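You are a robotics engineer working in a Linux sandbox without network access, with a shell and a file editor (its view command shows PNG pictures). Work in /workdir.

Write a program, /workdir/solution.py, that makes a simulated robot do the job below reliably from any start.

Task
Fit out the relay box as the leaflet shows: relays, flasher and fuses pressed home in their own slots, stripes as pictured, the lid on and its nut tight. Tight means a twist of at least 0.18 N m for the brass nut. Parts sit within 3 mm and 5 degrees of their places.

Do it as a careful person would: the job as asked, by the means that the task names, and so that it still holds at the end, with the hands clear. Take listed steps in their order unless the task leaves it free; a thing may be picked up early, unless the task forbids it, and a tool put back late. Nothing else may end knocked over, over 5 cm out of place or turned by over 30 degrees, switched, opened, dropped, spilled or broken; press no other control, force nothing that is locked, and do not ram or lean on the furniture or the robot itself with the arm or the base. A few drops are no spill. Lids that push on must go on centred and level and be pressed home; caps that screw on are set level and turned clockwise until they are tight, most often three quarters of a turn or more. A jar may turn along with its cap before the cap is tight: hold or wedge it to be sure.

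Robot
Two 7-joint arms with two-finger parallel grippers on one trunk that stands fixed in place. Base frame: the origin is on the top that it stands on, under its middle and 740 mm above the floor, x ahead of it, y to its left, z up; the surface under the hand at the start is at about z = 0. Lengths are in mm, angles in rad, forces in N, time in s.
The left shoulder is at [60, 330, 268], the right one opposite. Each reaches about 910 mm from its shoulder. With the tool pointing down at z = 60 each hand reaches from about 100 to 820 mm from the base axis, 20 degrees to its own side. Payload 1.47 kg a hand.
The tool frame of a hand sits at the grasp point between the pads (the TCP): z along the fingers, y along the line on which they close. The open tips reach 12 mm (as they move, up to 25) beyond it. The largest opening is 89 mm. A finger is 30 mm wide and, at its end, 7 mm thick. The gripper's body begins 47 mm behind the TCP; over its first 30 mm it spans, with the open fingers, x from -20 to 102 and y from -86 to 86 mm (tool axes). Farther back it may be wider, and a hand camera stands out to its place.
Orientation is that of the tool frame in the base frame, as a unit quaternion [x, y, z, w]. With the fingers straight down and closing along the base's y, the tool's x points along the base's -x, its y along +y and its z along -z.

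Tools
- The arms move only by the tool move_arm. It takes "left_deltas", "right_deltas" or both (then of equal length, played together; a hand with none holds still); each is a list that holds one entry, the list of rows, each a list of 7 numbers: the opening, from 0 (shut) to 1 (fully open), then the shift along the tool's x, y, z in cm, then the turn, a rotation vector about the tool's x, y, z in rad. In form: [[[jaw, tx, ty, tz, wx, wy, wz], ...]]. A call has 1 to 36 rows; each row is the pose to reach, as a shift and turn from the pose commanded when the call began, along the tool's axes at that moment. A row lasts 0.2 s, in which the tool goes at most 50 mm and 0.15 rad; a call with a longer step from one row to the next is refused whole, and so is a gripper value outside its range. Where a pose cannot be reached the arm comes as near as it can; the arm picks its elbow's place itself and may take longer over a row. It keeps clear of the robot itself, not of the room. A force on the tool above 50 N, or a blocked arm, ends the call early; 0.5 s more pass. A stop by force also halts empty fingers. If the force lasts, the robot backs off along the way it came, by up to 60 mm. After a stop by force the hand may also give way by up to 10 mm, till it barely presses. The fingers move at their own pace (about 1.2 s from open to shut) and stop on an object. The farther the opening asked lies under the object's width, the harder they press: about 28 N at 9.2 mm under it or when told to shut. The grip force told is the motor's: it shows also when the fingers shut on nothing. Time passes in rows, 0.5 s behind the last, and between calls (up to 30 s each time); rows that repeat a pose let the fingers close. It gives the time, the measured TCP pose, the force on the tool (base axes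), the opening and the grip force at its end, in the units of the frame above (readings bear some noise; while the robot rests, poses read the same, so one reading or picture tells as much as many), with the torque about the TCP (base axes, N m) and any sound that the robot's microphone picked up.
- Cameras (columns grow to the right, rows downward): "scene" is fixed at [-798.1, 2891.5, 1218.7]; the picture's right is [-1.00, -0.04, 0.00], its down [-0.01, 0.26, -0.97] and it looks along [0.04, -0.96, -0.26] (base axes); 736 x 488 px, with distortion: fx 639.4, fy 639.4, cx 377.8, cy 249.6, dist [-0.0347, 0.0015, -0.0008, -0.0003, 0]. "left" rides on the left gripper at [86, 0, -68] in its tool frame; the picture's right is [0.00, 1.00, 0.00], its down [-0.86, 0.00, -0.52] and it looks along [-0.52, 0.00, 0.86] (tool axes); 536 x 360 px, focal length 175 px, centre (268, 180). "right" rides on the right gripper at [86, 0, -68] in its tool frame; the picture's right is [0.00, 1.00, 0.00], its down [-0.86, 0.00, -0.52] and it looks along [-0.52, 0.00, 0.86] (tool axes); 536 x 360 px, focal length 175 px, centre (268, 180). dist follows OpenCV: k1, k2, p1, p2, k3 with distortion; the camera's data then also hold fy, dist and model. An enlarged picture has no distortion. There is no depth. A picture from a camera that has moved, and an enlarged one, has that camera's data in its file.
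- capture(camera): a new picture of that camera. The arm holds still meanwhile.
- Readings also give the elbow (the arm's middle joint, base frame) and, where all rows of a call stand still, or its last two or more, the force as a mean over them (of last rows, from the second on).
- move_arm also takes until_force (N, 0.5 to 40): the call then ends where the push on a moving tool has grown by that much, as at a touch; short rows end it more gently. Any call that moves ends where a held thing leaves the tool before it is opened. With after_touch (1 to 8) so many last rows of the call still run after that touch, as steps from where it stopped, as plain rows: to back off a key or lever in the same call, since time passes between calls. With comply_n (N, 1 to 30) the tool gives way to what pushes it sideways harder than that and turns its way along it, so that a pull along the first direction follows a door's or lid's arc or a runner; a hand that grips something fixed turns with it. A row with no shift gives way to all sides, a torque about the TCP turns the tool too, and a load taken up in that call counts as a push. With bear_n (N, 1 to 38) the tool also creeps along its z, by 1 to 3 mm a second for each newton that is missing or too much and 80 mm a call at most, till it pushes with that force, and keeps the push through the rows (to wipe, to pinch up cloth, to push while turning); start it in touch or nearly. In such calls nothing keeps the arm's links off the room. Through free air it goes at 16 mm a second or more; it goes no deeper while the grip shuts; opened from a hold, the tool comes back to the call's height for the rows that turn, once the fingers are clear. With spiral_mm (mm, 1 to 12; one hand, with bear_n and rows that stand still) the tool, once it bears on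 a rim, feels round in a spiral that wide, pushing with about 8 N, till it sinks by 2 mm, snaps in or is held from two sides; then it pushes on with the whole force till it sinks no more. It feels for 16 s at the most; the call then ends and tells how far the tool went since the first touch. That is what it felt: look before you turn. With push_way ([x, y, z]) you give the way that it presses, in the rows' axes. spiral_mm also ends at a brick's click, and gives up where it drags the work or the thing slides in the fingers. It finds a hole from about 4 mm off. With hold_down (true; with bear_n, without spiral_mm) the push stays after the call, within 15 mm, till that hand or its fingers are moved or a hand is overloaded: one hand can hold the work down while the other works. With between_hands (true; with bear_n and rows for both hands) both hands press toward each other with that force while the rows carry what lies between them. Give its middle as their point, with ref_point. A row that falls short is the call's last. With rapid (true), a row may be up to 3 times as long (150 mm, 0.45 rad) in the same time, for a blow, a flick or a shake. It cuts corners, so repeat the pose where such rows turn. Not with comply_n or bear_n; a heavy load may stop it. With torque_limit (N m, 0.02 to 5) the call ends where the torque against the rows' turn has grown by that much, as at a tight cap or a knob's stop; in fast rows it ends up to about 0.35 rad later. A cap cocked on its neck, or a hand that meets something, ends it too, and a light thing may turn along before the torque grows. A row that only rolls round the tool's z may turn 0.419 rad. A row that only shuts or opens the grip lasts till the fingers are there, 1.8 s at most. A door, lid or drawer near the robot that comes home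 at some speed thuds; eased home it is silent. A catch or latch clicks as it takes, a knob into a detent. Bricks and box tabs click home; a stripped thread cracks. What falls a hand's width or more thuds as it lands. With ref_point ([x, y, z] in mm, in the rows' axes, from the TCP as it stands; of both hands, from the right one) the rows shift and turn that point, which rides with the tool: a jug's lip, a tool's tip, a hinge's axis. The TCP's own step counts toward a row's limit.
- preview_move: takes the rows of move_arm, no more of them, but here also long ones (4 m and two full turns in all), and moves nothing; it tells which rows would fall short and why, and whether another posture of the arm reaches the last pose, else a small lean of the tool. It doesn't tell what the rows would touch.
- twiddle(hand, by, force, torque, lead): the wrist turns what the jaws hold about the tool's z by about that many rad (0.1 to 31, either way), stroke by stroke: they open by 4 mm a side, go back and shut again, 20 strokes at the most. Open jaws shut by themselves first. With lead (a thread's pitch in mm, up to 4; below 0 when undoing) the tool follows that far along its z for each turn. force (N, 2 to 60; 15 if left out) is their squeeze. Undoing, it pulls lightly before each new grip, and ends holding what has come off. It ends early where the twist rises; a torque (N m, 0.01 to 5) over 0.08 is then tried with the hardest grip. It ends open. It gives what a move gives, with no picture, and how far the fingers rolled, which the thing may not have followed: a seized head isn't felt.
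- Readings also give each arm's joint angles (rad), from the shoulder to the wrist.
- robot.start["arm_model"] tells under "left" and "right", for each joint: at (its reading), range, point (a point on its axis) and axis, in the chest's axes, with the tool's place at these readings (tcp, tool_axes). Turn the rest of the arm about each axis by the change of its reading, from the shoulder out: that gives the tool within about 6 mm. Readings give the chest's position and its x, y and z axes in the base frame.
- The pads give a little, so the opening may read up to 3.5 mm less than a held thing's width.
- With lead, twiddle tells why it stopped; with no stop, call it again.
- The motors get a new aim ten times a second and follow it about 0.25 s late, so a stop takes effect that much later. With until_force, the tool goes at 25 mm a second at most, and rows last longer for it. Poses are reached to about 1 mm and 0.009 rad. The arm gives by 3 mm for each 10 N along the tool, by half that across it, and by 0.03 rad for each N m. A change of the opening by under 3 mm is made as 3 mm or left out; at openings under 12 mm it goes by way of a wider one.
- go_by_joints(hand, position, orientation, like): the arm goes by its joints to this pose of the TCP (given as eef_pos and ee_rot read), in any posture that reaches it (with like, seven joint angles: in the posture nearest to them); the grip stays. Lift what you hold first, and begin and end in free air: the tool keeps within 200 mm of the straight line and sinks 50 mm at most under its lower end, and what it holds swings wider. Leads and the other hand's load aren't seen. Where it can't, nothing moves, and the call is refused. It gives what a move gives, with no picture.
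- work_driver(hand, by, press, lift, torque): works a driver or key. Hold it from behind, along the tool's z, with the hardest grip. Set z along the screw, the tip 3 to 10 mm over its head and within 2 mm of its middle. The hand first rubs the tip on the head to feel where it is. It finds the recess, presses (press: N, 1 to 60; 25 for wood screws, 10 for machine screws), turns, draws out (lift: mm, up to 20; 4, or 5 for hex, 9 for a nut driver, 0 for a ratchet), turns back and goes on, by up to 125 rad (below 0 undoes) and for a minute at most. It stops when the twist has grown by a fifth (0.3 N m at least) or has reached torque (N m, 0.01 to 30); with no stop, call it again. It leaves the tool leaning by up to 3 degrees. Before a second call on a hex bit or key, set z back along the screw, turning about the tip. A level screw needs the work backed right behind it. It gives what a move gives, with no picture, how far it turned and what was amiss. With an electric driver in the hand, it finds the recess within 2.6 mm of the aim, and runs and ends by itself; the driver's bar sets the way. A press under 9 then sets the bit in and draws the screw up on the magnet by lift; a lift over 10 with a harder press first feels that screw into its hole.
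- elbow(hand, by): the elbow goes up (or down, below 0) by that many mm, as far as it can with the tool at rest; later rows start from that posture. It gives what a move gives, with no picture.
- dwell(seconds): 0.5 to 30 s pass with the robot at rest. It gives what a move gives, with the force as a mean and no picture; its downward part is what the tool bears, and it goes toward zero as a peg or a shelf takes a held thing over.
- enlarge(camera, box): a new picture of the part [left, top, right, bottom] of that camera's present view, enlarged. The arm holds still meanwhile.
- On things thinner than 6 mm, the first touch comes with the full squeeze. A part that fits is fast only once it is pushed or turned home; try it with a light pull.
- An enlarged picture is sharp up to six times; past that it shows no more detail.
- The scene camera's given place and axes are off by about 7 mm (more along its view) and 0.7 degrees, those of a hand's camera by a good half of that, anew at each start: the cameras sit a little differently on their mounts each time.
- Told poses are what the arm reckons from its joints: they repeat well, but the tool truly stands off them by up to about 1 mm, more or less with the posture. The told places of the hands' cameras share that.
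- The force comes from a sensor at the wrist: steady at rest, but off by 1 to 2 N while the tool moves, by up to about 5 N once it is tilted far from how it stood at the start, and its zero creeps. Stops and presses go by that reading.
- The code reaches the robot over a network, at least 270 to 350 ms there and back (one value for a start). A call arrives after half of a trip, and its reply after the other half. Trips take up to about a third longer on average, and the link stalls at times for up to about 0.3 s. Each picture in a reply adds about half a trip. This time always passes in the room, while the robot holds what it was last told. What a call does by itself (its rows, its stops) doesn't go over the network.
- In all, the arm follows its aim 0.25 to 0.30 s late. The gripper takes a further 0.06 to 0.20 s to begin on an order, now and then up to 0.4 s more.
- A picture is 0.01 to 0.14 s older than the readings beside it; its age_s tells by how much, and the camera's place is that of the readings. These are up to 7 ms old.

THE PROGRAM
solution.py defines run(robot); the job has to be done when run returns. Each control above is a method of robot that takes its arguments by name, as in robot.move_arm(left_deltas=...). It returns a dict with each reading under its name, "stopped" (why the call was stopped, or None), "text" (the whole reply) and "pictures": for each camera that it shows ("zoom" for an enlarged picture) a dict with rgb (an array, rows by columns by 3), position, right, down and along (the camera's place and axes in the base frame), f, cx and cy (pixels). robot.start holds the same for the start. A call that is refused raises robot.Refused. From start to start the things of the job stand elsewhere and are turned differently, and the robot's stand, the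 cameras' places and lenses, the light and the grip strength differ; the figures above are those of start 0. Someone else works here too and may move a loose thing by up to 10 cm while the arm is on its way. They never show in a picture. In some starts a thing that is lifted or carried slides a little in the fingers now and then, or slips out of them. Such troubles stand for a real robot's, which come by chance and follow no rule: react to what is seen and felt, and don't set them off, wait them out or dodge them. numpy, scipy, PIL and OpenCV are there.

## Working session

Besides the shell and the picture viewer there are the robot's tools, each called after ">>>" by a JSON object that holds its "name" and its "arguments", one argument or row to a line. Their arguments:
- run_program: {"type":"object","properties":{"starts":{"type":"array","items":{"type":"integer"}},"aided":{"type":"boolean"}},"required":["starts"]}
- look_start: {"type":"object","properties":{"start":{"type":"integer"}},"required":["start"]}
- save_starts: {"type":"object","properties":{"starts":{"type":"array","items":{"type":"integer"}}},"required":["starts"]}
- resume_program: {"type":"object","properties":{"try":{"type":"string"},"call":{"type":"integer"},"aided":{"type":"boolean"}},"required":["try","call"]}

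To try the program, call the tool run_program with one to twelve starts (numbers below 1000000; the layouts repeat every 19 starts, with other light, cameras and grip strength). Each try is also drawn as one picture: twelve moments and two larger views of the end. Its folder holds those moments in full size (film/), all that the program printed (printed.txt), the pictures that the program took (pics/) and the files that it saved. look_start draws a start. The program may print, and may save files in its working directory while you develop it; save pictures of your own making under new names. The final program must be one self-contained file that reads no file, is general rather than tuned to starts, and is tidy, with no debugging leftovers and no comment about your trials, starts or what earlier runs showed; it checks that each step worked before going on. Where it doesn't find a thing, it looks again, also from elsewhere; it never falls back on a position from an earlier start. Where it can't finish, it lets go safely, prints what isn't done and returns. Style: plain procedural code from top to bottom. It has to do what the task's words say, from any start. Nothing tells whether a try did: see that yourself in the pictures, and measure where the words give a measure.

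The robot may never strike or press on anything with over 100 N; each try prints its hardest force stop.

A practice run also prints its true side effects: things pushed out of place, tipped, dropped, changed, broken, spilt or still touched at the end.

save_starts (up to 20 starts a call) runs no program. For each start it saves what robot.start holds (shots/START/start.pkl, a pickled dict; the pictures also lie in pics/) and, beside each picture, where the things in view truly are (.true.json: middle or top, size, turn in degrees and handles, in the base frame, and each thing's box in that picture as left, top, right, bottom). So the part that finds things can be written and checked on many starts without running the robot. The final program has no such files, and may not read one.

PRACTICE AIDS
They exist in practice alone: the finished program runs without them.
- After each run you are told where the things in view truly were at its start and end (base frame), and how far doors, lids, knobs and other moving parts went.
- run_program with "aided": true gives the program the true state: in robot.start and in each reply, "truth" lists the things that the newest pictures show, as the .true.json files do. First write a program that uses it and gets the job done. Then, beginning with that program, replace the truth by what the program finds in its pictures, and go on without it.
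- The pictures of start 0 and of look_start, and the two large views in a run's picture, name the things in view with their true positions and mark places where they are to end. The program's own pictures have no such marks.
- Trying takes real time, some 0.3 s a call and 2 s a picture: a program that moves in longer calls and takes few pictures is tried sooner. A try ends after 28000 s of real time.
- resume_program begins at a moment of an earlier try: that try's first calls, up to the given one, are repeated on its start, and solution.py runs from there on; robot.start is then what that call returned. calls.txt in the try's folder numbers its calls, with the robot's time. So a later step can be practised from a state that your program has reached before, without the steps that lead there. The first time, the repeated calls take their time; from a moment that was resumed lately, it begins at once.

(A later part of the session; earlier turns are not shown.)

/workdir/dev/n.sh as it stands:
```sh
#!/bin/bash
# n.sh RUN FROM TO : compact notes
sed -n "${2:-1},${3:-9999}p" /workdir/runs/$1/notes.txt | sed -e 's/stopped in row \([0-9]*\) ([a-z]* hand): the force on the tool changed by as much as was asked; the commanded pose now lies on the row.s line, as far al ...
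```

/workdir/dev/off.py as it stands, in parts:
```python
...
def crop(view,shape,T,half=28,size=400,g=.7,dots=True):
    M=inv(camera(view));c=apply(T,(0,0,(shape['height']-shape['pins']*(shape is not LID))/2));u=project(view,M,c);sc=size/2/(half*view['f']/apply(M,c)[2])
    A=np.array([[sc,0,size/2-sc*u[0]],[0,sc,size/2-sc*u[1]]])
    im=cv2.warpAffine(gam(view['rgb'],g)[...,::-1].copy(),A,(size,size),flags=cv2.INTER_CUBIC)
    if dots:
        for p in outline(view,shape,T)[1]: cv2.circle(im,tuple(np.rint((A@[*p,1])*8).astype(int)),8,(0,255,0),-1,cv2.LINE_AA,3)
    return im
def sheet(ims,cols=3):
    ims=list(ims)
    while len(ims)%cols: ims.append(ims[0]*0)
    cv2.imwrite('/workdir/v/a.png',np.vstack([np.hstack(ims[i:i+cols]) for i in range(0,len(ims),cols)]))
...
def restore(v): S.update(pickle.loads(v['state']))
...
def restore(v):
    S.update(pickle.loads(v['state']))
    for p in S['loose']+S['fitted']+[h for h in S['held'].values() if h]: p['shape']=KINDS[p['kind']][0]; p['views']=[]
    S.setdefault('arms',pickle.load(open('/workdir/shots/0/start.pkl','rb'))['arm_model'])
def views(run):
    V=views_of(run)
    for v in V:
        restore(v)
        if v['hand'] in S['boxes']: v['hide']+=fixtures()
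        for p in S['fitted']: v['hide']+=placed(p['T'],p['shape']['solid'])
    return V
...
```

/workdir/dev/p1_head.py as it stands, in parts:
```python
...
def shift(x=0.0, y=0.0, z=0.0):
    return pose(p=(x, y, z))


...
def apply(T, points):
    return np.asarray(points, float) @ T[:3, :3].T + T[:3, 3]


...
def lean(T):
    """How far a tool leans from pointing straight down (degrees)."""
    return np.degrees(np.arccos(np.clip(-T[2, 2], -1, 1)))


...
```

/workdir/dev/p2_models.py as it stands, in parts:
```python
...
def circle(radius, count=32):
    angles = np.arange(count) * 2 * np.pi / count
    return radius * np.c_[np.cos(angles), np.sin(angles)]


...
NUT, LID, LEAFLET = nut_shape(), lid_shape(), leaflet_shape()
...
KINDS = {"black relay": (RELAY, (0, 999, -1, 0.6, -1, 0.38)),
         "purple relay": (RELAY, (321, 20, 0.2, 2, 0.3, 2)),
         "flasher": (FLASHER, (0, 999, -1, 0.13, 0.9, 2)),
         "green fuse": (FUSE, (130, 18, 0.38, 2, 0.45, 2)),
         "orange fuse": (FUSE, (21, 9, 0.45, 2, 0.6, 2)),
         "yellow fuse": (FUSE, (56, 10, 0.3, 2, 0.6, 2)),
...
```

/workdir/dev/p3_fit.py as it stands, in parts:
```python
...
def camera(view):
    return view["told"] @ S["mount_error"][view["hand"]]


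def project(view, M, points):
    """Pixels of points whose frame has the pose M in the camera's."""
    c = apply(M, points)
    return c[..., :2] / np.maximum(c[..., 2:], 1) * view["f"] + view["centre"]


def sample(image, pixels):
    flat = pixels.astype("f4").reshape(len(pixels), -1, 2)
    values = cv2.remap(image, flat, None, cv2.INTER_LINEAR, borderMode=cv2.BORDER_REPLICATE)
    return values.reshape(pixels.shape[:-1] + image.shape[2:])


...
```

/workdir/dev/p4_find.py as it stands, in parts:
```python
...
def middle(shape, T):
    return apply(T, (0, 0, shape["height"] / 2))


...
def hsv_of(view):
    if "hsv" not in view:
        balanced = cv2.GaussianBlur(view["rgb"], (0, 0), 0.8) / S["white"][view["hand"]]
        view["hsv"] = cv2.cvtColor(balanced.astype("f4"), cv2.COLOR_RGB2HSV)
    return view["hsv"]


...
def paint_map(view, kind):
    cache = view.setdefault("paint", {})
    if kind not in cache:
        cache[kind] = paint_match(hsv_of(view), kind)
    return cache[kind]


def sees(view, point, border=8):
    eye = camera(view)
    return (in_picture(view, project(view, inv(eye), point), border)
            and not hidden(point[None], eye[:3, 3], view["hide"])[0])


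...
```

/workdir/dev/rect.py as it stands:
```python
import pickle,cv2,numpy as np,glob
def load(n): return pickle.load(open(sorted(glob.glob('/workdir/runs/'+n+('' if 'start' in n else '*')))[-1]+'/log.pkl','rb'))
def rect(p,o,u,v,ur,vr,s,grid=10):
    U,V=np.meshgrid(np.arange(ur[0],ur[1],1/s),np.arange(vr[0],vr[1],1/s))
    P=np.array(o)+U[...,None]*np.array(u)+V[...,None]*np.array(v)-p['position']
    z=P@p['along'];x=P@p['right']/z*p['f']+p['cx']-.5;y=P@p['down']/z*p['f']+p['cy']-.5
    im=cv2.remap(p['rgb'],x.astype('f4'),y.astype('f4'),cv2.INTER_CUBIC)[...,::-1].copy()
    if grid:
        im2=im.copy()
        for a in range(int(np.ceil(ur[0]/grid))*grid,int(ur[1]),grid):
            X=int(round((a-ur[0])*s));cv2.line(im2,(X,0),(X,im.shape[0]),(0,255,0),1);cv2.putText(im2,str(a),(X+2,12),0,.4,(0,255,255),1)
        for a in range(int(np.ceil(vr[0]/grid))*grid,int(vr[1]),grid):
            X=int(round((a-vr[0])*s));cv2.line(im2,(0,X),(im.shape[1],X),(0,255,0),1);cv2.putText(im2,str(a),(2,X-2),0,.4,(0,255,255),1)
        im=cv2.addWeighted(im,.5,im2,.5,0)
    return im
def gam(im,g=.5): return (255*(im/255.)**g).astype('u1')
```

View /workdir/v/a.png

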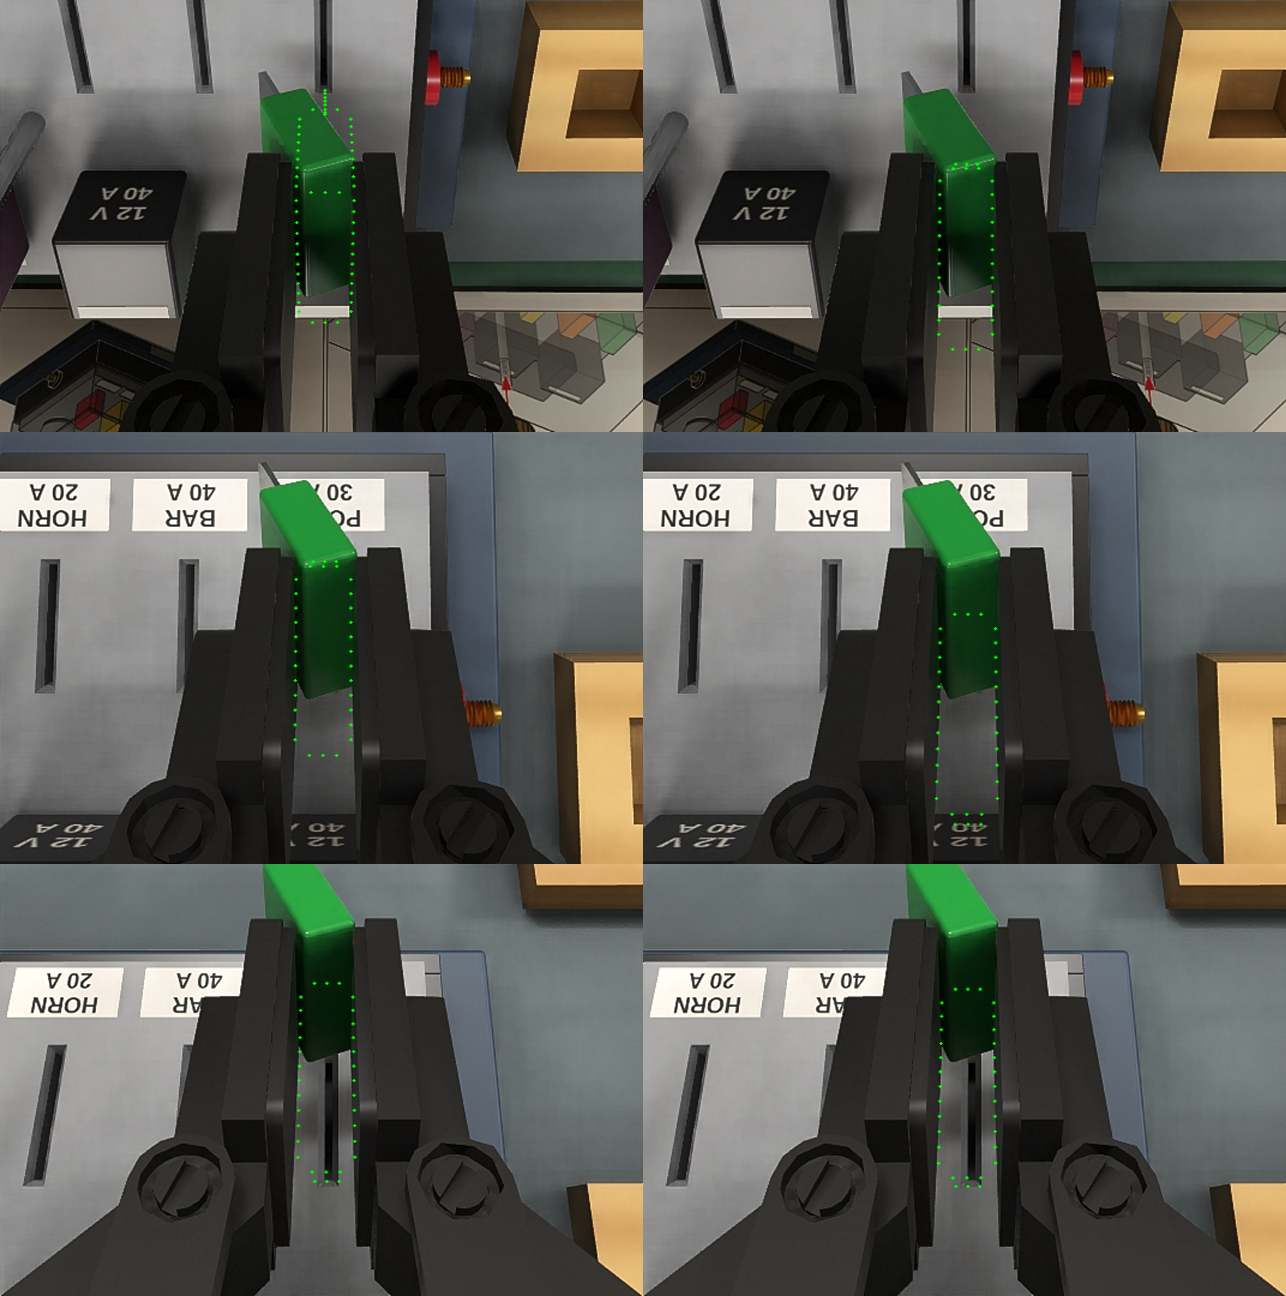

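```bash
cd /workdir && dev/n.sh 010_start1 294 335 200; echo;  dev/n.sh 010_start1 454 476 200
```

```text
[369 #237] *picked green fuse l pass cost 2.1 w29 gap4.5 [213.1 -15.6 37.6] l0 c-150
[369 #238] pic 54 l measure_grip
[369 #238] grip mid [0.3 0.11 -0.13] rot [0.01 -0.1 -0.01] score [0.85 0.83 0.82 0.79]
[374 #240] mv16 l [236.3 -30.2 159.7] l45 c-90 F [-0.8, -0.6, 0.6] w 29.3 j7 1.9 
[374 #241] pic 55 l measure_grip
[374 #241] grip mid [-0.17 -0.25 0.39] rot [0.02 0.06 -0.06] score [0.82 0.8 0.82 0.83]
[379 #243] mv17 r [235. -136.6 236.9] l45 c0 F [1.7, -1.5, 0.4] w 23.9 j7 -2.8 
[380 #244] mv2 r [235. -101.6 201.3] l45 c0 F [1.7, -1.3, 0.5] w 23.9 j7 -2.8 
[380 #245] pic 56 r hand_over
[383 #246] mv8 r [237. -76.9 175.8] l45 c1 F [1.7, -1.5, 0.3] w 23.9 j7 -2.8 uf6
[385 #247] mv1 r [237. -76.7 176. ] l45 c1 F [1.4, -0.8, 0.8] w 8.7 j7 -2.8 
[386 #248] mv1 l [236.3 -30.4 159.8] l45 c-90 F [-0.9, -0.5, 0.4] w 45.2 j7 1.9 
[388 #249] mv2 l [237.4 29.5 220.5] l45 c-89 F [-0.4, -0.6, 0.4] w 45.2 j7 2.1 
[392 #251] mv17 l [321.6 569.5 290.2] l0 c-0 F [0.1, -0.5, 0.3] w 45.2 j7 2.7 
[395 #253] mv6 r [326.4 22.4 142.4] l0 c0 F [0.2, 0.1, 0.5] w 8.7 j7 -2.2 
[395 #254] pic 57 r measure_grip
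[395 #254] grip mid [-1.32 -0.54 0.99] rot [-0.08 -15.97 0.05] score [0.78 0.7 0.77 0.68]
[395 #255] pic 58 r hover
[398 #256] mv2 r [333.3 22.9 143.3] l16 c0 F [0.0, -0.2, 0.0] w 8.7 j7 -2.5 
[399 #257] mv2 r [333.2 22.3 115.1] l16 c0 F [0.2, -0.2, 0.0] w 8.7 j7 -2.5 
[399 #258] pic 59 r measure_grip
[399 #258] grip mid [0.61 0.03 0.08] rot [-0. 0.01 0.02] score [0.66 0.62 0.64 0.69]
[399 #259] pic 60 r hover
[399 #259] hover [0.3 -0.2 -0.2] [0. 0. -0.1] deck 0.94
[401 #260] mv1 r [332.9 22.4 111.7] l16 c-0 F [0.3, -0.2, -0.1] w 8.7 j7 -2.5 
[403 #261] mv12 r [333.3 22.9 104.1] l16 c-0 F [0.5, -0.3, 0.2] w 8.7 j7 -2.5 uf5 TOUCH row5
[404 #262] mv1 r [333.8 22.9 103.9] l16 c-0 F [-1.1, -3.0, 8.5] w 8.7 j7 -2.5 
[405 #263] mv1 r [334.4 22.9 103.7] l16 c-0 F [-1.7, -3.8, 16.0] w 8.7 j7 -2.5 
[406 #264] mv1 r [335.2 22.8 103.1] l17 c0 F [-1.7, -3.8, 21.1] w 9.1 j7 -2.5 
[407 #265] mv1 r [336.2 23. 101.7] l16 c-0 F [-0.7, -3.1, 23.7] w 9.1 j7 -2.5 
[408 #266] mv1 r [337.3 22.5 99.6] l16 c-0 F [1.2, -1.8, 23.1] w 9.1 j7 -2.5 
[410 #267] mv1 r [338.3 22.2 96.8] l16 c-0 F [3.4, -1.5, 22.6] w 8.7 j7 -2.5 
[411 #268] mv1 r [338.3 22.4 96.6] l16 c-0 F [-0.4, -4.2, 30.7] w 8.7 j7 -2.5 
[412 #269] mv1 r [338.3 22.1 96.6] l16 c-0 F [-0.3, -0.3, 0.8] w 8.7 j7 -2.5 
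[413 #270] mv1 r [338.3 22.1 96.6] l16 c0 F [0.4, -0.1, -0.1] w 14.1 j7 -2.5 
[413 #270] *inserted snaps 4
[414 #271] mv1 r [338.9 21.4 127.1] l16 c0 F [0.3, -0.3, -0.2] w 14.1 j7 -2.5 
[415 #272] mv2 r [326.8 22.5 127. ] l0 c-0 F [0.2, 0.2, 0.4] w 14.1 j7 -2.2 
[417 #273] mv1 r [326.6 22.5 126.9] l0 c-0 F [0.0, 0.2, 0.5] w 0.0 j7 -2.2 
[418 #274] mv1 r [325.6 21.9 117.2] l0 c-0 F [0.2, 0.1, 0.3] w 0.0 j7 -2.2 
[420 #275] mv12 r [326.2 22.5 113.7] l0 c-0 F [0.4, 0.0, 1.2] w 0.0 j7 -2.2 uf5 TOUCH row4
[421 #276] mv1 r [326.2 23.4 113.5] l0 c-0 F [-1.9, -0.2, 7.7] w 0.0 j7 -2.2 

[556 #383] *examine orange fuse [197. -14. 16.] -> orange fuse [197. -14. 16.] z[-0.86 0.5 -0. ] m0.88 0.9s
[561 #385] mv4 l [213.7 -23.9 93.6] l0 c150 F [0.1, -0.4, 0.2] w 38.0 j7 0.6 
[561 #386] pic 74 l pick_up
[565 #387] mv12 l [211.8 -23. 42.6] l0 c150 F [0.6, -0.3, 2.5] w 38.4 j7 0.6 uf6 TOUCH row12
[566 #388] mv1 l [212. -22.6 43.2] l0 c150 F [0.7, 0.8, 1.8] w 38.4 j7 0.6 
[567 #389] mv1 l [212. -22.8 43.3] l0 c150 F [0.6, 0.9, 1.7] w 38.0 j7 0.6 
[567 #389] *TROUBLE in pick_up the fingers missed the orange fuse
[568 #390] mv2 l [211.4 -22.5 92.9] l0 c150 F [0.1, -0.5, 0.2] w 38.0 j7 0.6 
[570 #392] mv6 l [131.9 23.4 168.3] l0 c150 F [0.2, -0.3, 0.3] w 60.0 j7 0.8 
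[570 #393] pic 75 l close_views
[573 #394] mv2 l [204.8 -18.7 168.6] l0 c150 F [0.1, -0.1, 0.3] w 60.0 j7 0.6 
[573 #395] pic 76 l close_views
[573 #395] locate orange fuse [197. -13. 16.] z[-0.86 0.51 -0. ] m0.89 0.7s
[573 #395] *examine orange fuse [197. -14. 16.] -> orange fuse [197. -13. 16.] z[-0.86 0.51 -0. ] m0.89 0.8s
[578 #397] mv4 l [202.6 -16.7 92.6] l0 c150 F [0.2, -0.3, 0.0] w 38.0 j7 0.6 
[578 #398] pic 77 l pick_up
[582 #399] mv12 l [202.7 -16.2 37.3] l0 c150 F [0.2, -0.4, 0.3] w 38.0 j7 0.7 uf6
[583 #400] mv1 l [202.6 -16.2 37.4] l0 c150 F [0.1, -0.4, 0.4] w 29.3 j7 0.7 
[585 #401] mv3 l [202.6 -16.4 58. ] l0 c150 F [0.3, -0.4, 0.2] w 29.3 j7 0.6 
[586 #402] mv1 l [202.5 -16.5 82.5] l0 c150 F [0.3, -0.4, 0.3] w 29.3 j7 0.6 
[586 #402] *picked orange fuse l lay cost 3.3 w29 gap4.5 [202.4 -16.3 37.4] l0 c150
[586 #403] pic 78 l measure_grip
[586 #403] grip mid [0.14 -0.11 0.07] rot [-0.01 -0.09 0.01] score [0.82 0.81 0.81 0.76]
```

```bash
cd /workdir && dev/n.sh 010_start9 824 846 330; echo; dev/n.sh 010_start13 440 520 260 | cut -c1-260 | awk 'NR<22 || NR>62'
```

```text
[1112 #733] *examine blue fuse [188. 294. 41.] -> blue fuse [188. 295. 41.] z[-0. 0. 1.] m0.96 1.0s
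[1116 #735] mv8 l [319.9 570.6 289.2] l0 c120 F [-0.5, -0.6, 0.7] w 60.0 j7 -0.8 stops so far: 2
[1122 #737] mv20 r [189.4 296.6 120.5] l0 c180 F [0.1, 0.5, 0.1] w 17.9 j7 1.7 stops so far: 2
[1122 #738] pic 124 r pick_up
[1127 #739] mv12 r [187.1 294.4 65.5] l0 c178 F [0.1, 0.6, 0.2] w 17.9 j7 1.8 uf6 stops so far: 2
[1129 #740] mv1 r [187.2 294.4 65.6] l0 c178 F [0.1, 0.6, 0.0] w 8.8 j7 1.8 stops so far: 2
[1130 #741] mv3 r [187.8 294.1 85.3] l0 c178 F [0.1, 0.9, -0.1] w 8.8 j7 1.8 stops so far: 2
[1132 #742] mv1 r [187.6 294.8 110.7] l0 c178 F [0.3, 1.0, 0.2] w 8.8 j7 1.7 stops so far: 2
[1132 #742] *picked blue fuse r fit cost 1.4 w9 gap4.5 [188.5 294.4 65.1] l0 c178
[1132 #743] preview r 16 [274.4 -15. 93.5] l0 c-180 right hand would fall short: row 1, 2, 3 (row 1: the arm would meet the other arm; short by 19.0 mm and 0.0 rad; another posture of the arm reaches the last pose)
[1132 #744] preview r 26 [274.4 -15. 93.5] l0 c-180 right hand would fall short: row 1, 2, 3, 4 (row 1: the arm would meet the other arm; short by 19.0 mm and 0.0 rad; another posture of the arm reaches the last pose)
[1132 #745] preview r 20 [274.4 -15. 93.5] l0 c-180 right hand would fall short: row 1, 2, 3, 4, 5, 6 (row 1: the arm would meet the other arm; short by 24.0 mm and 0.0 rad; another posture of the arm reaches the last pose)
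[1132 #746] preview r 17 [274.4 -15. 93.5] l0 c-180 right hand would fall short: row 1, 2, 3, 4 (row 1: the arm would meet the other arm; short by 23.0 mm and 0.0 rad; another posture of the arm reaches the last pose)
[1132 #747] preview r 15 [277. -14.9 93.5] l0 c0 right hand would fall short: row 1, 2, 13, 14, 15 (row 1: the arm would meet the other arm; short by 58.0 mm and 0.0 rad; another posture of the arm reaches the last pose)
[1132 #748] preview r 16 [277. -14.9 93.5] l0 c0 right hand would fall short: row 1, 2, 13, 14, 15, 16 (row 1: the arm would meet the other arm; short by 58.0 mm and 0.0 rad; another posture of the arm reaches the last pose)
[1132 #749] preview r 17 [277. -14.9 93.5] l0 c0 right hand would fall short: row 1, 2, 3, 4, 5, 14, 15, 16, 17 (row 1: the arm would meet the other arm; short by 69.0 mm and 0.0 rad; another posture of the arm reaches the last pose)
[1132 #750] preview r 18 [277. -14.9 93.5] l0 c0 right hand would fall short: row 1, 2, 3, 4, 14, 15, 16, 17, 18 (row 1: the arm would meet the other arm; short by 66.0 mm and 0.0 rad; another posture of the arm reaches the last pose)
[1132 #750] *TROUBLE in hover the right hand cannot reach the seat
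[1136 #751] mv4 r [187.7 294.7 132.5] l0 c178 F [0.0, 0.4, 0.1] w 8.8 j7 1.7 right hand out of reach, approached as far as the arm can: row 3 (row 3: the arm would meet the other arm; short by 4.0 mm and 0.0 rad) stops so far: 2
[1136 #752] preview r 12 [156.5 60.9 60.3] l0 c180 right hand would fall short: row 1, 2 (row 1: the arm would meet the other arm; short by 8.0 mm and 0.0 rad; another posture of the arm reaches the last pose)
[1136 #753] preview r 14 [156.5 60.9 60.3] l0 c180 right hand would fall short: row 1, 2, 3, 4 (row 1: the arm would meet the other arm; short by 29.0 mm and 0.0 rad; another posture of the arm reaches the last pose)
[1136 #754] preview r 24 [156.5 60.9 60.3] l0 c180 right hand would fall short: row 1, 2, 3, 4 (row 1: the arm would meet the other arm; short by 33.0 mm and 0.0 rad; another posture of the arm reaches the last pose)
[1136 #755] preview r 19 [156.5 60.9 60.3] l0 c180 right hand would fall short: row 1, 2, 3, 4, 5, 6, 7, 8, 9, 10 (row 1: the arm would meet the other arm; short by 39.0 mm and 0.0 rad; another posture of the arm reaches the last pose)

[543 #372] *picked yellow fuse l pass cost 2.4 w29 gap4.5 [237.7 -54.2 37.6] l0 c5
[543 #373] pic 78 l measure_grip
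[543 #373] grip mid [-0. 0.25 -0.02] rot [-0. -0.02 -0.03] score [0.77 0.79 0.79 0.78]
[543 #374] preview l 21 [237. -29.8 160.3] l45 c-90 left hand would fall short: row 15, 16, 17, 18, 19, 20 (row 15: joint 7 at its end (1 is at the shoulder); short by 0.0 mm and 0.977 rad; another posture of the arm reaches the last pose)
[543 #375] preview l 22 [237. -29.8 160.3] l45 c-90 left hand would fall short: row 15, 16, 17, 18, 19, 20 (row 15: joint 7 at its end (1 is at the shoulder); short by 0.0 mm and 1.012 rad; another posture of the arm reaches the last pose)
[543 #376] preview l 23 [237. -29.8 160.3] l45 c-90 left hand would fall short: row 16, 17, 18, 19, 20, 21 (row 16: joint 7 at its end (1 is at the shoulder); short by 1.0 mm and 1.082 rad; another posture of the arm reaches the last pose)
[543 #377] preview l 24 [237. -29.8 160.3] l45 c-90 left hand would fall short: row 16, 17, 18, 19, 20, 21 (row 16: joint 1, 7 at its end (1 is at the shoulder); short by 1.0 mm and 0.977 rad; another posture of the arm reaches the last pose)
[543 #378] preview l 21 [237. -29.8 160.3] l45 c-90 left hand would fall short: row 15, 16, 17, 18, 19, 20 (row 15: joint 7 at its end (1 is at the shoulder); short by 0.0 mm and 0.977 rad; another posture of the arm reaches the last pose)
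[543 #379] preview l 22 [237. -29.8 160.3] l45 c-90 left hand would fall short: row 15, 16, 17, 18, 19, 20 (row 15: joint 7 at its end (1 is at the shoulder); short by 0.0 mm and 1.012 rad; another posture of the arm reaches the last pose)
[543 #380] preview l 23 [237. -29.8 160.3] l45 c-90 left hand would fall short: row 16, 17, 18, 19, 20, 21 (row 16: joint 7 at its end (1 is at the shoulder); short by 1.0 mm and 1.082 rad; another posture of the arm reaches the last pose)
[543 #381] preview l 24 [237. -29.8 160.3] l45 c-90 left hand would fall short: row 16, 17, 18, 19, 20, 21 (row 16: joint 1, 7 at its end (1 is at the shoulder); short by 1.0 mm and 0.977 rad; another posture of the arm reaches the last pose)
[543 #382] preview l 21 [237. -29.8 160.3] l45 c-90 left hand would fall short: row 15, 16, 17, 18, 19, 20 (row 15: joint 7 at its end (1 is at the shoulder); short by 0.0 mm and 0.977 rad; another posture of the arm reaches the last pose)
[543 #383] preview l 22 [237. -29.8 160.3] l45 c-90 left hand would fall short: row 15, 16, 17, 18, 19, 20 (row 15: joint 7 at its end (1 is at the shoulder); short by 0.0 mm and 1.012 rad; another posture of the arm reaches the last pose)
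[543 #384] preview l 23 [237. -29.8 160.3] l45 c-90 left hand would fall short: row 16, 17, 18, 19, 20, 21 (row 16: joint 7 at its end (1 is at the shoulder); short by 1.0 mm and 1.082 rad; another posture of the arm reaches the last pose)
[543 #385] preview l 24 [237. -29.8 160.3] l45 c-90 left hand would fall short: row 16, 17, 18, 19, 20, 21 (row 16: joint 1, 7 at its end (1 is at the shoulder); short by 1.0 mm and 0.977 rad; another posture of the arm reaches the last pose)
[552 #387] mv16 l [224.4 -34.6 160.2] l44 c-50 F [0.6, -1.4, 0.6] w 29.2 j7 -1.1 
[552 #388] pic 79 l measure_grip
[552 #388] grip mid [-0.94 -0.15 0.13] rot [0.03 0.03 -0.08] score [0.64 0.78 0.77 0.79]
[557 #390] mv12 r [294.6 -117.3 236.2] l46 c-140 F [-0.3, -0.5, 0.1] w 24.0 j7 -1.1 
[558 #391] mv2 r [271.8 -89.2 201.2] l45 c-140 F [-0.4, -0.3, 0.2] w 24.0 j7 -1.1 
[558 #392] pic 80 r hand_over
[620 #431] mv1 r [324.4 -32.6 100.6] l39 c-179 F [-5.5, -3.4, 17.4] w 9.2 j7 0.3 
[621 #432] mv1 r [324.1 -33. 100.3] l39 c-180 F [-4.7, -3.0, 25.3] w 9.2 j7 0.3 
[622 #433] mv1 r [323.7 -33.2 100.1] l40 c-180 F [-2.3, -1.6, 28.3] w 9.2 j7 0.3 
[624 #434] mv1 r [323.6 -33.2 100. ] l40 c-180 F [-2.2, -1.7, 30.4] w 9.2 j7 0.3 
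[624 #435] mv1 r [323.1 -33.3 99.6] l40 c180 F [-0.1, -1.1, 31.4] w 9.2 j7 0.3 
[626 #436] mv1 r [322.9 -33.3 99.4] l40 c-180 F [-0.2, -0.4, 0.9] w 9.2 j7 0.3 
[627 #437] mv1 r [322.8 -33.3 114.3] l40 c180 F [-0.2, -0.2, -0.1] w 9.2 j7 0.3 
[632 #439] mv21 r [327.4 -32.9 190.3] l5 c-75 F [-0.1, -0.2, -0.2] w 9.2 j7 -1.4 
[636 #440] mv16 r [329.7 -33.3 131.1] l37 c0 F [-0.5, -0.4, -0.4] w 9.2 j7 -2.3 
[636 #441] pic 89 r measure_grip
[636 #441] grip mid [1.13 2.06 -7.36] rot [0.21 -15.24 0.31] score [0.69 0.47 0.7 0.49]
[636 #442] pic 90 r hover
[639 #443] mv2 r [328.9 -35.5 131.4] l52 c0 F [-0.3, -0.3, 0.0] w 9.2 j7 -2.3 
[640 #444] mv2 r [328.9 -34.4 126.5] l51 c-1 F [-1.1, -2.2, 2.9] w 9.2 j7 -2.3 stops so far: 1, the hardest at 78 N stopped in row 2 (right hand): the force on the tool passed its limit at 78 N (the readings are from after the stop); the commanded pose is now 
[640 #444] *TROUBLE in hover the right hand did not get where it was sent
[642 #445] mv4 r [328.7 -34.3 161.7] l51 c-1 F [-0.2, -0.4, -0.2] w 9.2 j7 -2.2 stops so far: 1, the hardest at 78 N
[646 #447] mv13 r [193.5 -50.5 89.8] l0 c0 F [-0.5, -0.5, -0.2] w 9.2 j7 -1.7 stops so far: 1, the hardest at 78 N
[648 #448] mv9 r [193. -50. 59.7] l0 c0 F [-0.3, -1.0, 1.3] w 8.8 j7 -1.8 uf6 stops so far: 1, the hardest at 78 N TOUCH row8
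[649 #449] mv1 r [193.1 -50. 60.7] l0 c0 F [-0.2, -0.2, -0.2] w 8.8 j7 -1.8 stops so far: 1, the hardest at 78 N
```

```bash
cd /workdir && cat > dev/t4.py <<'E'
import sys,pickle,numpy as np
np.set_printoptions(precision=1, suppress=True, linewidth=170)
L=pickle.load(open('/workdir/runs/'+sys.argv[1]+'/log.pkl','rb'))
for i,p in list(enumerate(L))[::int(sys.argv[2])]:
    r=pickle.loads(p['state'])['reading']
    print(i,int(r['time_s']),*[f"| {np.round(r[h+'_eef_pos']).astype(int)} e{np.round(r[h+'_elbow']).astype(int)} {np.array(r[h+'_joint angles'])}" for h in ('left','right')])
E
python3 dev/t4.py 010_start0 7; python3 -c "
import pickle,numpy as np
np.set_printoptions(precision=2,suppress=True)
m=pickle.load(open('/workdir/shots/0/start.pkl','rb'))['arm_model']
for h in m:
    print(h,{k:np.round(v,2).tolist() for k,v in m[h].items()})
"
```

```text
0 3 | [380 270 380] e[ 39 418 552] [ 1.  -0.4 -0.7  1.9 -0.1  1.8 -2.3] | [ 380 -270  380] e[  32 -397  557] [ 0.8 -0.4 -0.5  1.9 -0.   1.8 -2.4]
7 33 | [366 -50 207] e[103 266 556] [ 1.2  0.1 -0.3  2.   0.   1.1 -2.3] | [ 321 -570  291] e[ -79 -420  515] [ 0.3 -0.7 -0.8  2.2 -0.5  1.4 -1.3]
14 49 | [401 181 370] e[ 94 407 554] [ 1.5 -0.3 -1.   1.8 -0.   1.7 -2.2] | [ 321 -569  291] e[ -79 -420  515] [ 0.3 -0.7 -0.8  2.2 -0.5  1.4 -1.3]
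21 118 | [362 274 123] e[ 23 453 536] [ 1.  -0.6 -0.8  2.7 -0.5  0.9 -1. ] | [ 321 -569  291] e[ -85 -446  501] [ 0.5 -0.8 -0.9  2.2 -0.6  1.5 -1.8]
28 173 | [361 107 123] e[ 77 341 565] [ 1.  -0.2 -0.4  2.5 -0.1  0.8  0.7] | [ 321 -569  291] e[ -85 -446  501] [ 0.5 -0.8 -0.9  2.2 -0.6  1.5 -1.8]
35 230 | [362 218 123] e[ 30 382 560] [ 0.7 -0.4 -0.4  2.7 -0.2  0.8  0.5] | [ 320 -569  291] e[ -85 -446  501] [ 0.5 -0.8 -0.9  2.2 -0.6  1.5 -1.8]
42 290 | [361 163 129] e[ 49 366 563] [ 0.8 -0.3 -0.3  2.6 -0.1  0.8  2.2] | [ 320 -570  290] e[ -85 -446  501] [ 0.5 -0.8 -0.9  2.2 -0.6  1.5 -1.8]
49 344 | [301 276  92] e[-38 416 536] [ 0.6 -0.6 -0.4  3.  -0.3  0.8  2.4] | [ 320 -570  290] e[ -85 -445  501] [ 0.5 -0.8 -0.9  2.2 -0.6  1.5 -1.8]
56 409 | [186 -79  83] e[307 313 433] [ 3.  -1.  -1.6  2.3 -1.1  1.2 -1.1] | [ 319 -570  290] e[ -86 -443  501] [ 0.4 -0.8 -0.9  2.2 -0.6  1.5 -1.8]
63 445 | [321 570 290] e[-43 600 338] [ 1.1 -1.4 -0.9  2.1 -1.   2.1 -2.9] | [324  22 115] e[  88 -261  556] [ 1.7  0.1 -0.8  2.3  0.1  0.8 -2.3]
70 602 | [323 568 290] e[-55 371 539] [ 0.1 -0.6 -0.7  2.3 -0.3  1.4  2.7] | [196 -98 167] e[  79 -492  517] [ 1.5 -0.7 -0.5  2.8 -0.4  1.1 -1.8]
77 648 | [329  -6 116] e[ 94 271 558] [ 1.5  0.1 -0.7  2.3  0.1  0.8  0.8] | [ 321 -570  290] e[ -82 -435  508] [ 0.4 -0.7 -0.9  2.2 -0.5  1.5 -0.8]
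84 709 | [235 -29 160] e[148 437 532] [ 2.  -0.6 -0.8  2.9  1.  -0.1  1.6] | [ 235 -100  200] e[   6 -615  333] [ 1.2 -1.4 -1.1  3.1 -0.7  0.7 -2.1]
91 765 | [419 313  92] e[ 76 341 565] [ 0.4 -0.1 -0.3  2.6 -0.1  0.6  2.3] | [ 320 -570  291] e[ -89 -529  432] [ 0.8 -1.1 -0.9  2.2 -0.8  1.7 -1.5]
98 832 | [197 -37  82] e[ 78 282 561] [ 1.5 -0.  -0.3  2.5  0.   0.6 -0.9] | [ 319 -570  291] e[ -90 -515  446] [ 0.7 -1.  -0.9  2.2 -0.8  1.7 -1.6]
105 911 | [314 101 192] e[137 480 513] [ 1.8 -0.7 -0.9  2.5 -0.6  1.2 -1.9] | [ 322 -570  288] e[ -71 -400  526] [ 0.2 -0.6 -0.8  2.3 -0.4  1.4  1.2]
112 962 | [366 242 169] e[ 60 526 492] [ 1.3 -0.8 -1.   2.6 -0.7  1.2 -1.8] | [ 322 -570  288] e[ -71 -400  526] [ 0.2 -0.6 -0.8  2.3 -0.4  1.4  1.2]
119 1008 | [320 569 290] e[-45 599 342] [ 1.1 -1.4 -0.9  2.2 -1.   2.1 -2.9] | [ 328 -122  142] e[  34 -367  562] [ 0.8 -0.3 -0.1  2.6 -0.1  0.8  0.7]
126 1057 | [320 568 290] e[-45 598 342] [ 1.1 -1.4 -0.9  2.2 -1.   2.1 -2.9] | [349 -49 225] e[  40 -326  565] [ 0.5 -0.2  0.3  2.3  0.1  1.1  2.3]
133 1151 | [246 178 194] e[211 581 322] [ 2.  -1.5 -0.9  2.7 -0.9  1.8  0.1] | [ 321 -570  291] e[ -27 -322  552] [-0.3 -0.5 -0.4  2.3 -0.2  1.3  2.6]
140 1158 | [306 239 300] e[177 604 278] [ 1.9 -1.7 -0.7  2.4 -0.8  1.9 -0.2] | [ 321 -570  291] e[ -27 -322  552] [-0.3 -0.5 -0.4  2.3 -0.2  1.3  2.6]
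147 1211 | [236 121 300] e[ 75 542 476] [ 1.6 -1.  -0.3  2.6 -0.5  1.4  1.2] | [ 321 -570  291] e[ -27 -322  553] [-0.3 -0.5 -0.4  2.3 -0.2  1.3  2.6]
154 1225 | [364 274 192] e[ 31 535 482] [ 1.2 -0.9 -0.9  2.6 -0.7  1.3  1.3] | [ 321 -570  291] e[ -27 -322  552] [-0.3 -0.5 -0.4  2.3 -0.2  1.3  2.6]
161 1280 | [321 569 290] e[-82 549 411] [ 0.8 -1.2 -0.9  2.2 -0.9  1.8  0.6] | [ 237 -219  300] e[-125 -483  443] [ 0.7 -1.1  0.1  2.7 -0.2  1.5  1.1]
168 1297 | [321 569 290] e[-82 549 411] [ 0.8 -1.2 -0.9  2.2 -0.9  1.8  0.6] | [ 404 -580  161] e[  76 -367  563] [ 0.2 -0.1 -0.9  2.3 -0.1  0.9  1. ]
175 1353 | [321 569 290] e[-82 549 412] [ 0.8 -1.2 -0.9  2.2 -0.9  1.8  0.6] | [ 199 -266  167] e[-192 -436  385] [ 0.4 -1.3  0.   3.1  0.   1.4  2. ]Traceback (most recent call last):
  File "<string>", line 6, in <module>
    print(h,{k:np.round(v,2).tolist() for k,v in m[h].items()})
               ~~~~~~~~^^^^^
    return _wrapfunc(a, 'round', decimals=decimals, out=out)
    return _wrapit(obj, method, *args, **kwds)
    result = getattr(arr, method)(*args, **kwds)
numpy._core._exceptions._UFuncOutputCastingError: Cannot cast ufunc 'multiply' output from dtype('float64') to dtype('bool') with casting rule 'same_kind'
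```

```bash
cd /workdir
cat > dev/t5.py <<'E'
exec(open('/workdir/dev/off.py').read())
for run in sys.argv[1:]:
    L=load(run)
    for i,p in enumerate(L[:-1]):
        if p['name']=='measure_grip' and L[i+1]['name']=='hover':
            st=pickle.loads(L[i+1]['state']); h=p['hand']; held=st['held'][h]; sh=KINDS[held['kind']][0]
            G=inv(held['grip']); c=middle(sh,G)
            tr=[t for t in p['truth'] if norm(np.array(t['centre'])-apply(p['tcp'][h],c))<15]
            print(run[-2:],i,h[0],held['kind'],c,'lean %.1f'%lean(held['grip']),[apply(inv(p['tcp'][h]),t['centre']) for t in tr])
print([t for t in p['truth'] if 'fuse' in t['name']][:1])
E
python3 dev/t5.py 010_start0 010_start1
```

```text
t0 22 l black relay [-0.64  0.72 26.9 ] lean 0.3 [array([-1.08, -0.71, 31.4 ])]
t0 24 l black relay [-1.28  0.9  26.95] lean 0.2 [array([-0.92, -0.25, 31.49])]
t0 29 l black relay [-0.26  0.5  25.8 ] lean 0.3 [array([-0.15, -0.76, 31.2 ])]
t0 31 l black relay [ 0.06  0.78 26.01] lean 0.3 [array([ 0.39, -0.7 , 31.6 ])]
t0 36 l purple relay [ 0.22  0.   27.25] lean 0.2 [array([ 0.21,  0.28, 32.2 ])]
t0 38 l purple relay [ 0.01  0.06 27.29] lean 0.1 [array([ 0.  ,  0.98, 31.7 ])]
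t0 43 l flasher [-0.24  0.42 28.71] lean 0.1 [array([-0.71,  1.3 , 34.7 ])]
t0 45 l flasher [ 0.09 -0.09 29.08] lean 0.1 [array([-0.31,  0.9 , 34.7 ])]
t0 59 r green fuse [-2.28  0.47 26.77] lean 0.1 [array([-0.77,  0.17, 32.5 ])]
t0 61 r green fuse [-2.06  0.95 26.79] lean 0.1 [array([-0.27,  0.57, 32.3 ])]
t0 63 r green fuse [-2.25  0.88 26.7 ] lean 0.2 [array([-0.24, -0.07, 31.8 ])]
t0 75 l orange fuse [-3.23  0.14 26.98] lean 1.9 [array([-1.77,  0.18, 32.11])]
t0 77 l orange fuse [-3.27  0.05 26.91] lean 1.9 [array([-1.82, -0.19, 31.56])]
t0 85 r yellow fuse [-0.43 -0.25 24.61] lean 0.4 [array([-0.17, -0.28, 31.3 ])]
t0 87 r yellow fuse [-1.15  0.61 24.53] lean 0.4 [array([-0.68,  0.62, 30.3 ])]
t0 101 r blue fuse [-1.37 -0.25 27.65] lean 0.5 [array([-1.63,  0.7 , 33.28])]
t0 103 r blue fuse [-1.3  -0.28 27.84] lean 0.4 [array([-1.1 ,  0.26, 33.49])]
t0 108 l yellow fuse [ 1.15  0.33 28.09] lean 2.4 [array([-0.73,  0.33, 33.8 ])]
t0 110 l yellow fuse [ 0.65  0.5  28.16] lean 2.4 [array([-1.58,  0.29, 33.99])]
t0 118 r red fuse [-2.02 -0.63 26.86] lean 0.2 [array([-1.03, -0.24, 31.4 ])]
t0 120 r red fuse [-1.72 -0.34 27.12] lean 0.2 [array([-1.23, -0.37, 32.  ])]
t0 125 r lid [-0.6  -0.1  20.49] lean 0.3 []
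t0 127 r lid [-0.65 -0.64 20.53] lean 0.4 []
t0 178 l nut [-0.69  0.93 24.42] lean 0.5 [array([-0.54, -0.39, 24.7 ])]
t0 180 l nut [-0.92  1.07 24.17] lean 0.5 [array([-1.2 , -0.11, 23.99])]
t1 22 l black relay [-0.68 -0.02 26.57] lean 0.1 [array([-0.89,  0.1 , 31.3 ])]
t1 24 l black relay [-0.53  0.13 26.62] lean 0.1 [array([-0.3,  0. , 31.5])]
t1 29 l black relay [ 0.52  0.1  26.32] lean 0.1 [array([ 0.3 , -0.47, 30.81])]
t1 31 l black relay [ 0.58  0.58 26.35] lean 0.1 [array([ 0.64,  0.33, 31.  ])]
t1 36 l purple relay [ 0.09 -0.87 25.67] lean 0.5 [array([-0.33, -0.64, 30.1 ])]
t1 38 l purple relay [-0.04 -0.92 25.92] lean 0.5 [array([-0.03, -0.14, 30.7 ])]
t1 43 l flasher [ 0.69 -0.59 29.17] lean 0.4 [array([ 0.55, -0.35, 34.1 ])]
t1 45 l flasher [ 1.02 -0.49 29.12] lean 0.5 [array([ 0.85,  0.14, 34.4 ])]
t1 57 r green fuse [-1.07 -0.27 27.77] lean 16.0 [array([-0.66, -0.59, 32.4 ])]
t1 59 r green fuse [-0.46 -0.24 27.84] lean 16.0 [array([ 0.  , -0.5 , 33.39])]
t1 64 l green fuse [ 0.46 -0.22 24.82] lean 0.3 [array([ 0.68,  0.2 , 30.9 ])]
t1 66 l green fuse [-0.37 -0.16 24.99] lean 0.4 [array([-0.46, -0.35, 31.  ])]
t1 193 r orange fuse [-0.58  0.14 27.44] lean 0.2 [array([-0.73,  0.5 , 32.59])]
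t1 195 r orange fuse [-0.12 -0.01 27.59] lean 0.3 [array([-0.33,  0.27, 32.9 ])]
t1 211 l yellow fuse [ 2.3   0.12 27.27] lean 0.2 [array([ 1.1, -0.5, 33.4])]
t1 213 l yellow fuse [ 2.49  0.06 27.38] lean 0.3 [array([ 1.93, -0.1 , 33.41])]
t1 221 r blue fuse [ 0.98 -0.1  27.08] lean 0.3 [array([ 0.2 ,  0.33, 32.8 ])]
t1 223 r blue fuse [ 0.67 -0.42 26.94] lean 0.3 [array([ 0.9 , -0.27, 32.7 ])]
t1 237 r yellow fuse [-0.43  0.19 26.87] lean 0.2 [array([-0.49,  0.47, 32.  ])]
t1 239 r yellow fuse [-0.23  0.38 27.1 ] lean 0.2 [array([-0.19,  0.14, 31.9 ])]
t1 251 l red fuse [ 0.13 -0.51 25.47] lean 0.0 [array([ 0.7 , -0.54, 31.6 ])]
t1 253 l red fuse [-0.47 -0.4  25.68] lean 0.1 [array([ 0.64, -0.4 , 31.  ])]
t1 258 r lid [-0.61  0.85 19.51] lean 0.1 []
t1 260 r lid [-0.37  0.45 19.99] lean 0.0 []
t1 269 l nut [-0.99 -0.52 22.83] lean 0.0 [array([-1.25, -0.48, 22.7 ])]
t1 271 l nut [-0.89 -0.33 22.83] lean 0.0 [array([-0.56,  0.75, 23.  ])]
[{'name': 'blade fuse', 'centre': [326.0, 23.0, 63.0], 'size': [9.0, 29.0, 34.0], 'yaw': 90.0, 'tilt': 1, 'foot_top_z': [46.0, 80.0]}]
```

```bash
cd /workdir && cat > dev/t6.py <<'E'
exec(open('/workdir/dev/off.py').read())
ims=[]
for run in sys.argv[1:]:
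    V=views(run)
    nut=[t for v in V[:22] for t in v['truth'] if 'nut' in t['name']][0]; c=np.array(nut['centre'])
    n=0
    for i,v in enumerate(V):
        if v['name'] not in('survey','close_views') or n>=4: continue
        restore(v)
        if not sees(v,c,15): continue
        n+=1
        T=shift(*c)@shift(z=-7.5)
        a=crop(v,NUT,T,45,210,1,False); 
        hsv=hsv_of(v); u=project(v,inv(camera(v)),c+(0,0,7)); r=6*v['f']/norm(camera(v)[:3,3]-c)
        px=u+np.r_[circle(r*1.5,12),circle(r,12)]; h=sample(hsv,px)
        v2=dict(v,rgb=np.repeat((paint_map(v,'nut')*255).astype('u1')[...,None],3,2)); b=crop(v2,NUT,T,45,210,1,False)
        cv2.putText(a,'%s %d'%(run[-2:],i),(3,14),0,.5,(0,255,255),1)
        print(run,i,v['name'],c,np.percentile(h,[15,50,85],axis=0).T.round(2).tolist())
        ims+=[a,b]
sheet(ims,6)
E
python3 dev/t6.py 010_start0 010_start1 010_start9 010_start13
```

```text
010_start0 15 survey [ 201. -338.   20.] [[41.66, 42.18, 43.13], [0.58, 0.64, 0.65], [1.38, 1.56, 1.62]]
010_start0 16 survey [ 201. -338.   20.] [[41.82, 42.42, 44.23], [0.58, 0.63, 0.64], [1.43, 1.58, 1.65]]
010_start0 123 close_views [ 201. -338.   20.] [[38.4, 38.98, 39.35], [0.66, 0.68, 0.69], [1.14, 1.17, 1.21]]
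010_start0 162 survey [ 201. -338.   20.] [[40.77, 41.05, 41.79], [0.64, 0.66, 0.67], [1.29, 1.33, 1.39]]
010_start1 11 survey [208. -62.  20.] [[39.99, 40.69, 41.32], [0.63, 0.65, 0.66], [0.9, 1.28, 1.32]]
010_start1 15 survey [208. -62.  20.] [[40.39, 41.05, 41.32], [0.63, 0.64, 0.65], [1.15, 1.5, 1.55]]
010_start1 51 close_views [208. -62.  20.] [[36.04, 36.62, 37.08], [0.74, 0.75, 0.76], [0.5, 0.53, 0.54]]
010_start1 52 close_views [208. -62.  20.] [[41.59, 42.15, 43.77], [0.56, 0.61, 0.63], [1.41, 1.48, 1.53]]
010_start9 11 survey [113.  23.  13.] [[34.94, 37.1, 46.69], [0.51, 0.73, 0.84], [0.44, 0.74, 1.31]]
010_start9 15 survey [113.  23.  13.] [[34.53, 37.73, 49.32], [0.48, 0.72, 0.79], [0.42, 0.88, 1.4]]
010_start9 47 close_views [113.  23.  13.] [[35.36, 36.3, 45.87], [0.57, 0.76, 0.79], [0.44, 0.67, 1.36]]
010_start9 48 close_views [113.  23.  13.] [[31.61, 35.47, 38.15], [0.7, 0.77, 0.92], [0.4, 0.62, 0.84]]
010_start13 11 survey [215. -98.  20.] [[37.05, 37.78, 38.49], [0.66, 0.7, 0.71], [0.78, 1.15, 1.2]]
010_start13 15 survey [215. -98.  20.] [[40.11, 42.29, 42.69], [0.58, 0.62, 0.64], [1.18, 1.67, 1.72]]
010_start13 75 close_views [215. -98.  20.] [[42.99, 43.78, 45.79], [0.53, 0.57, 0.59], [1.43, 1.45, 1.47]]
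010_start13 76 close_views [215. -98.  20.] [[40.74, 41.4, 41.98], [0.63, 0.65, 0.66], [1.42, 1.49, 1.56]]
```

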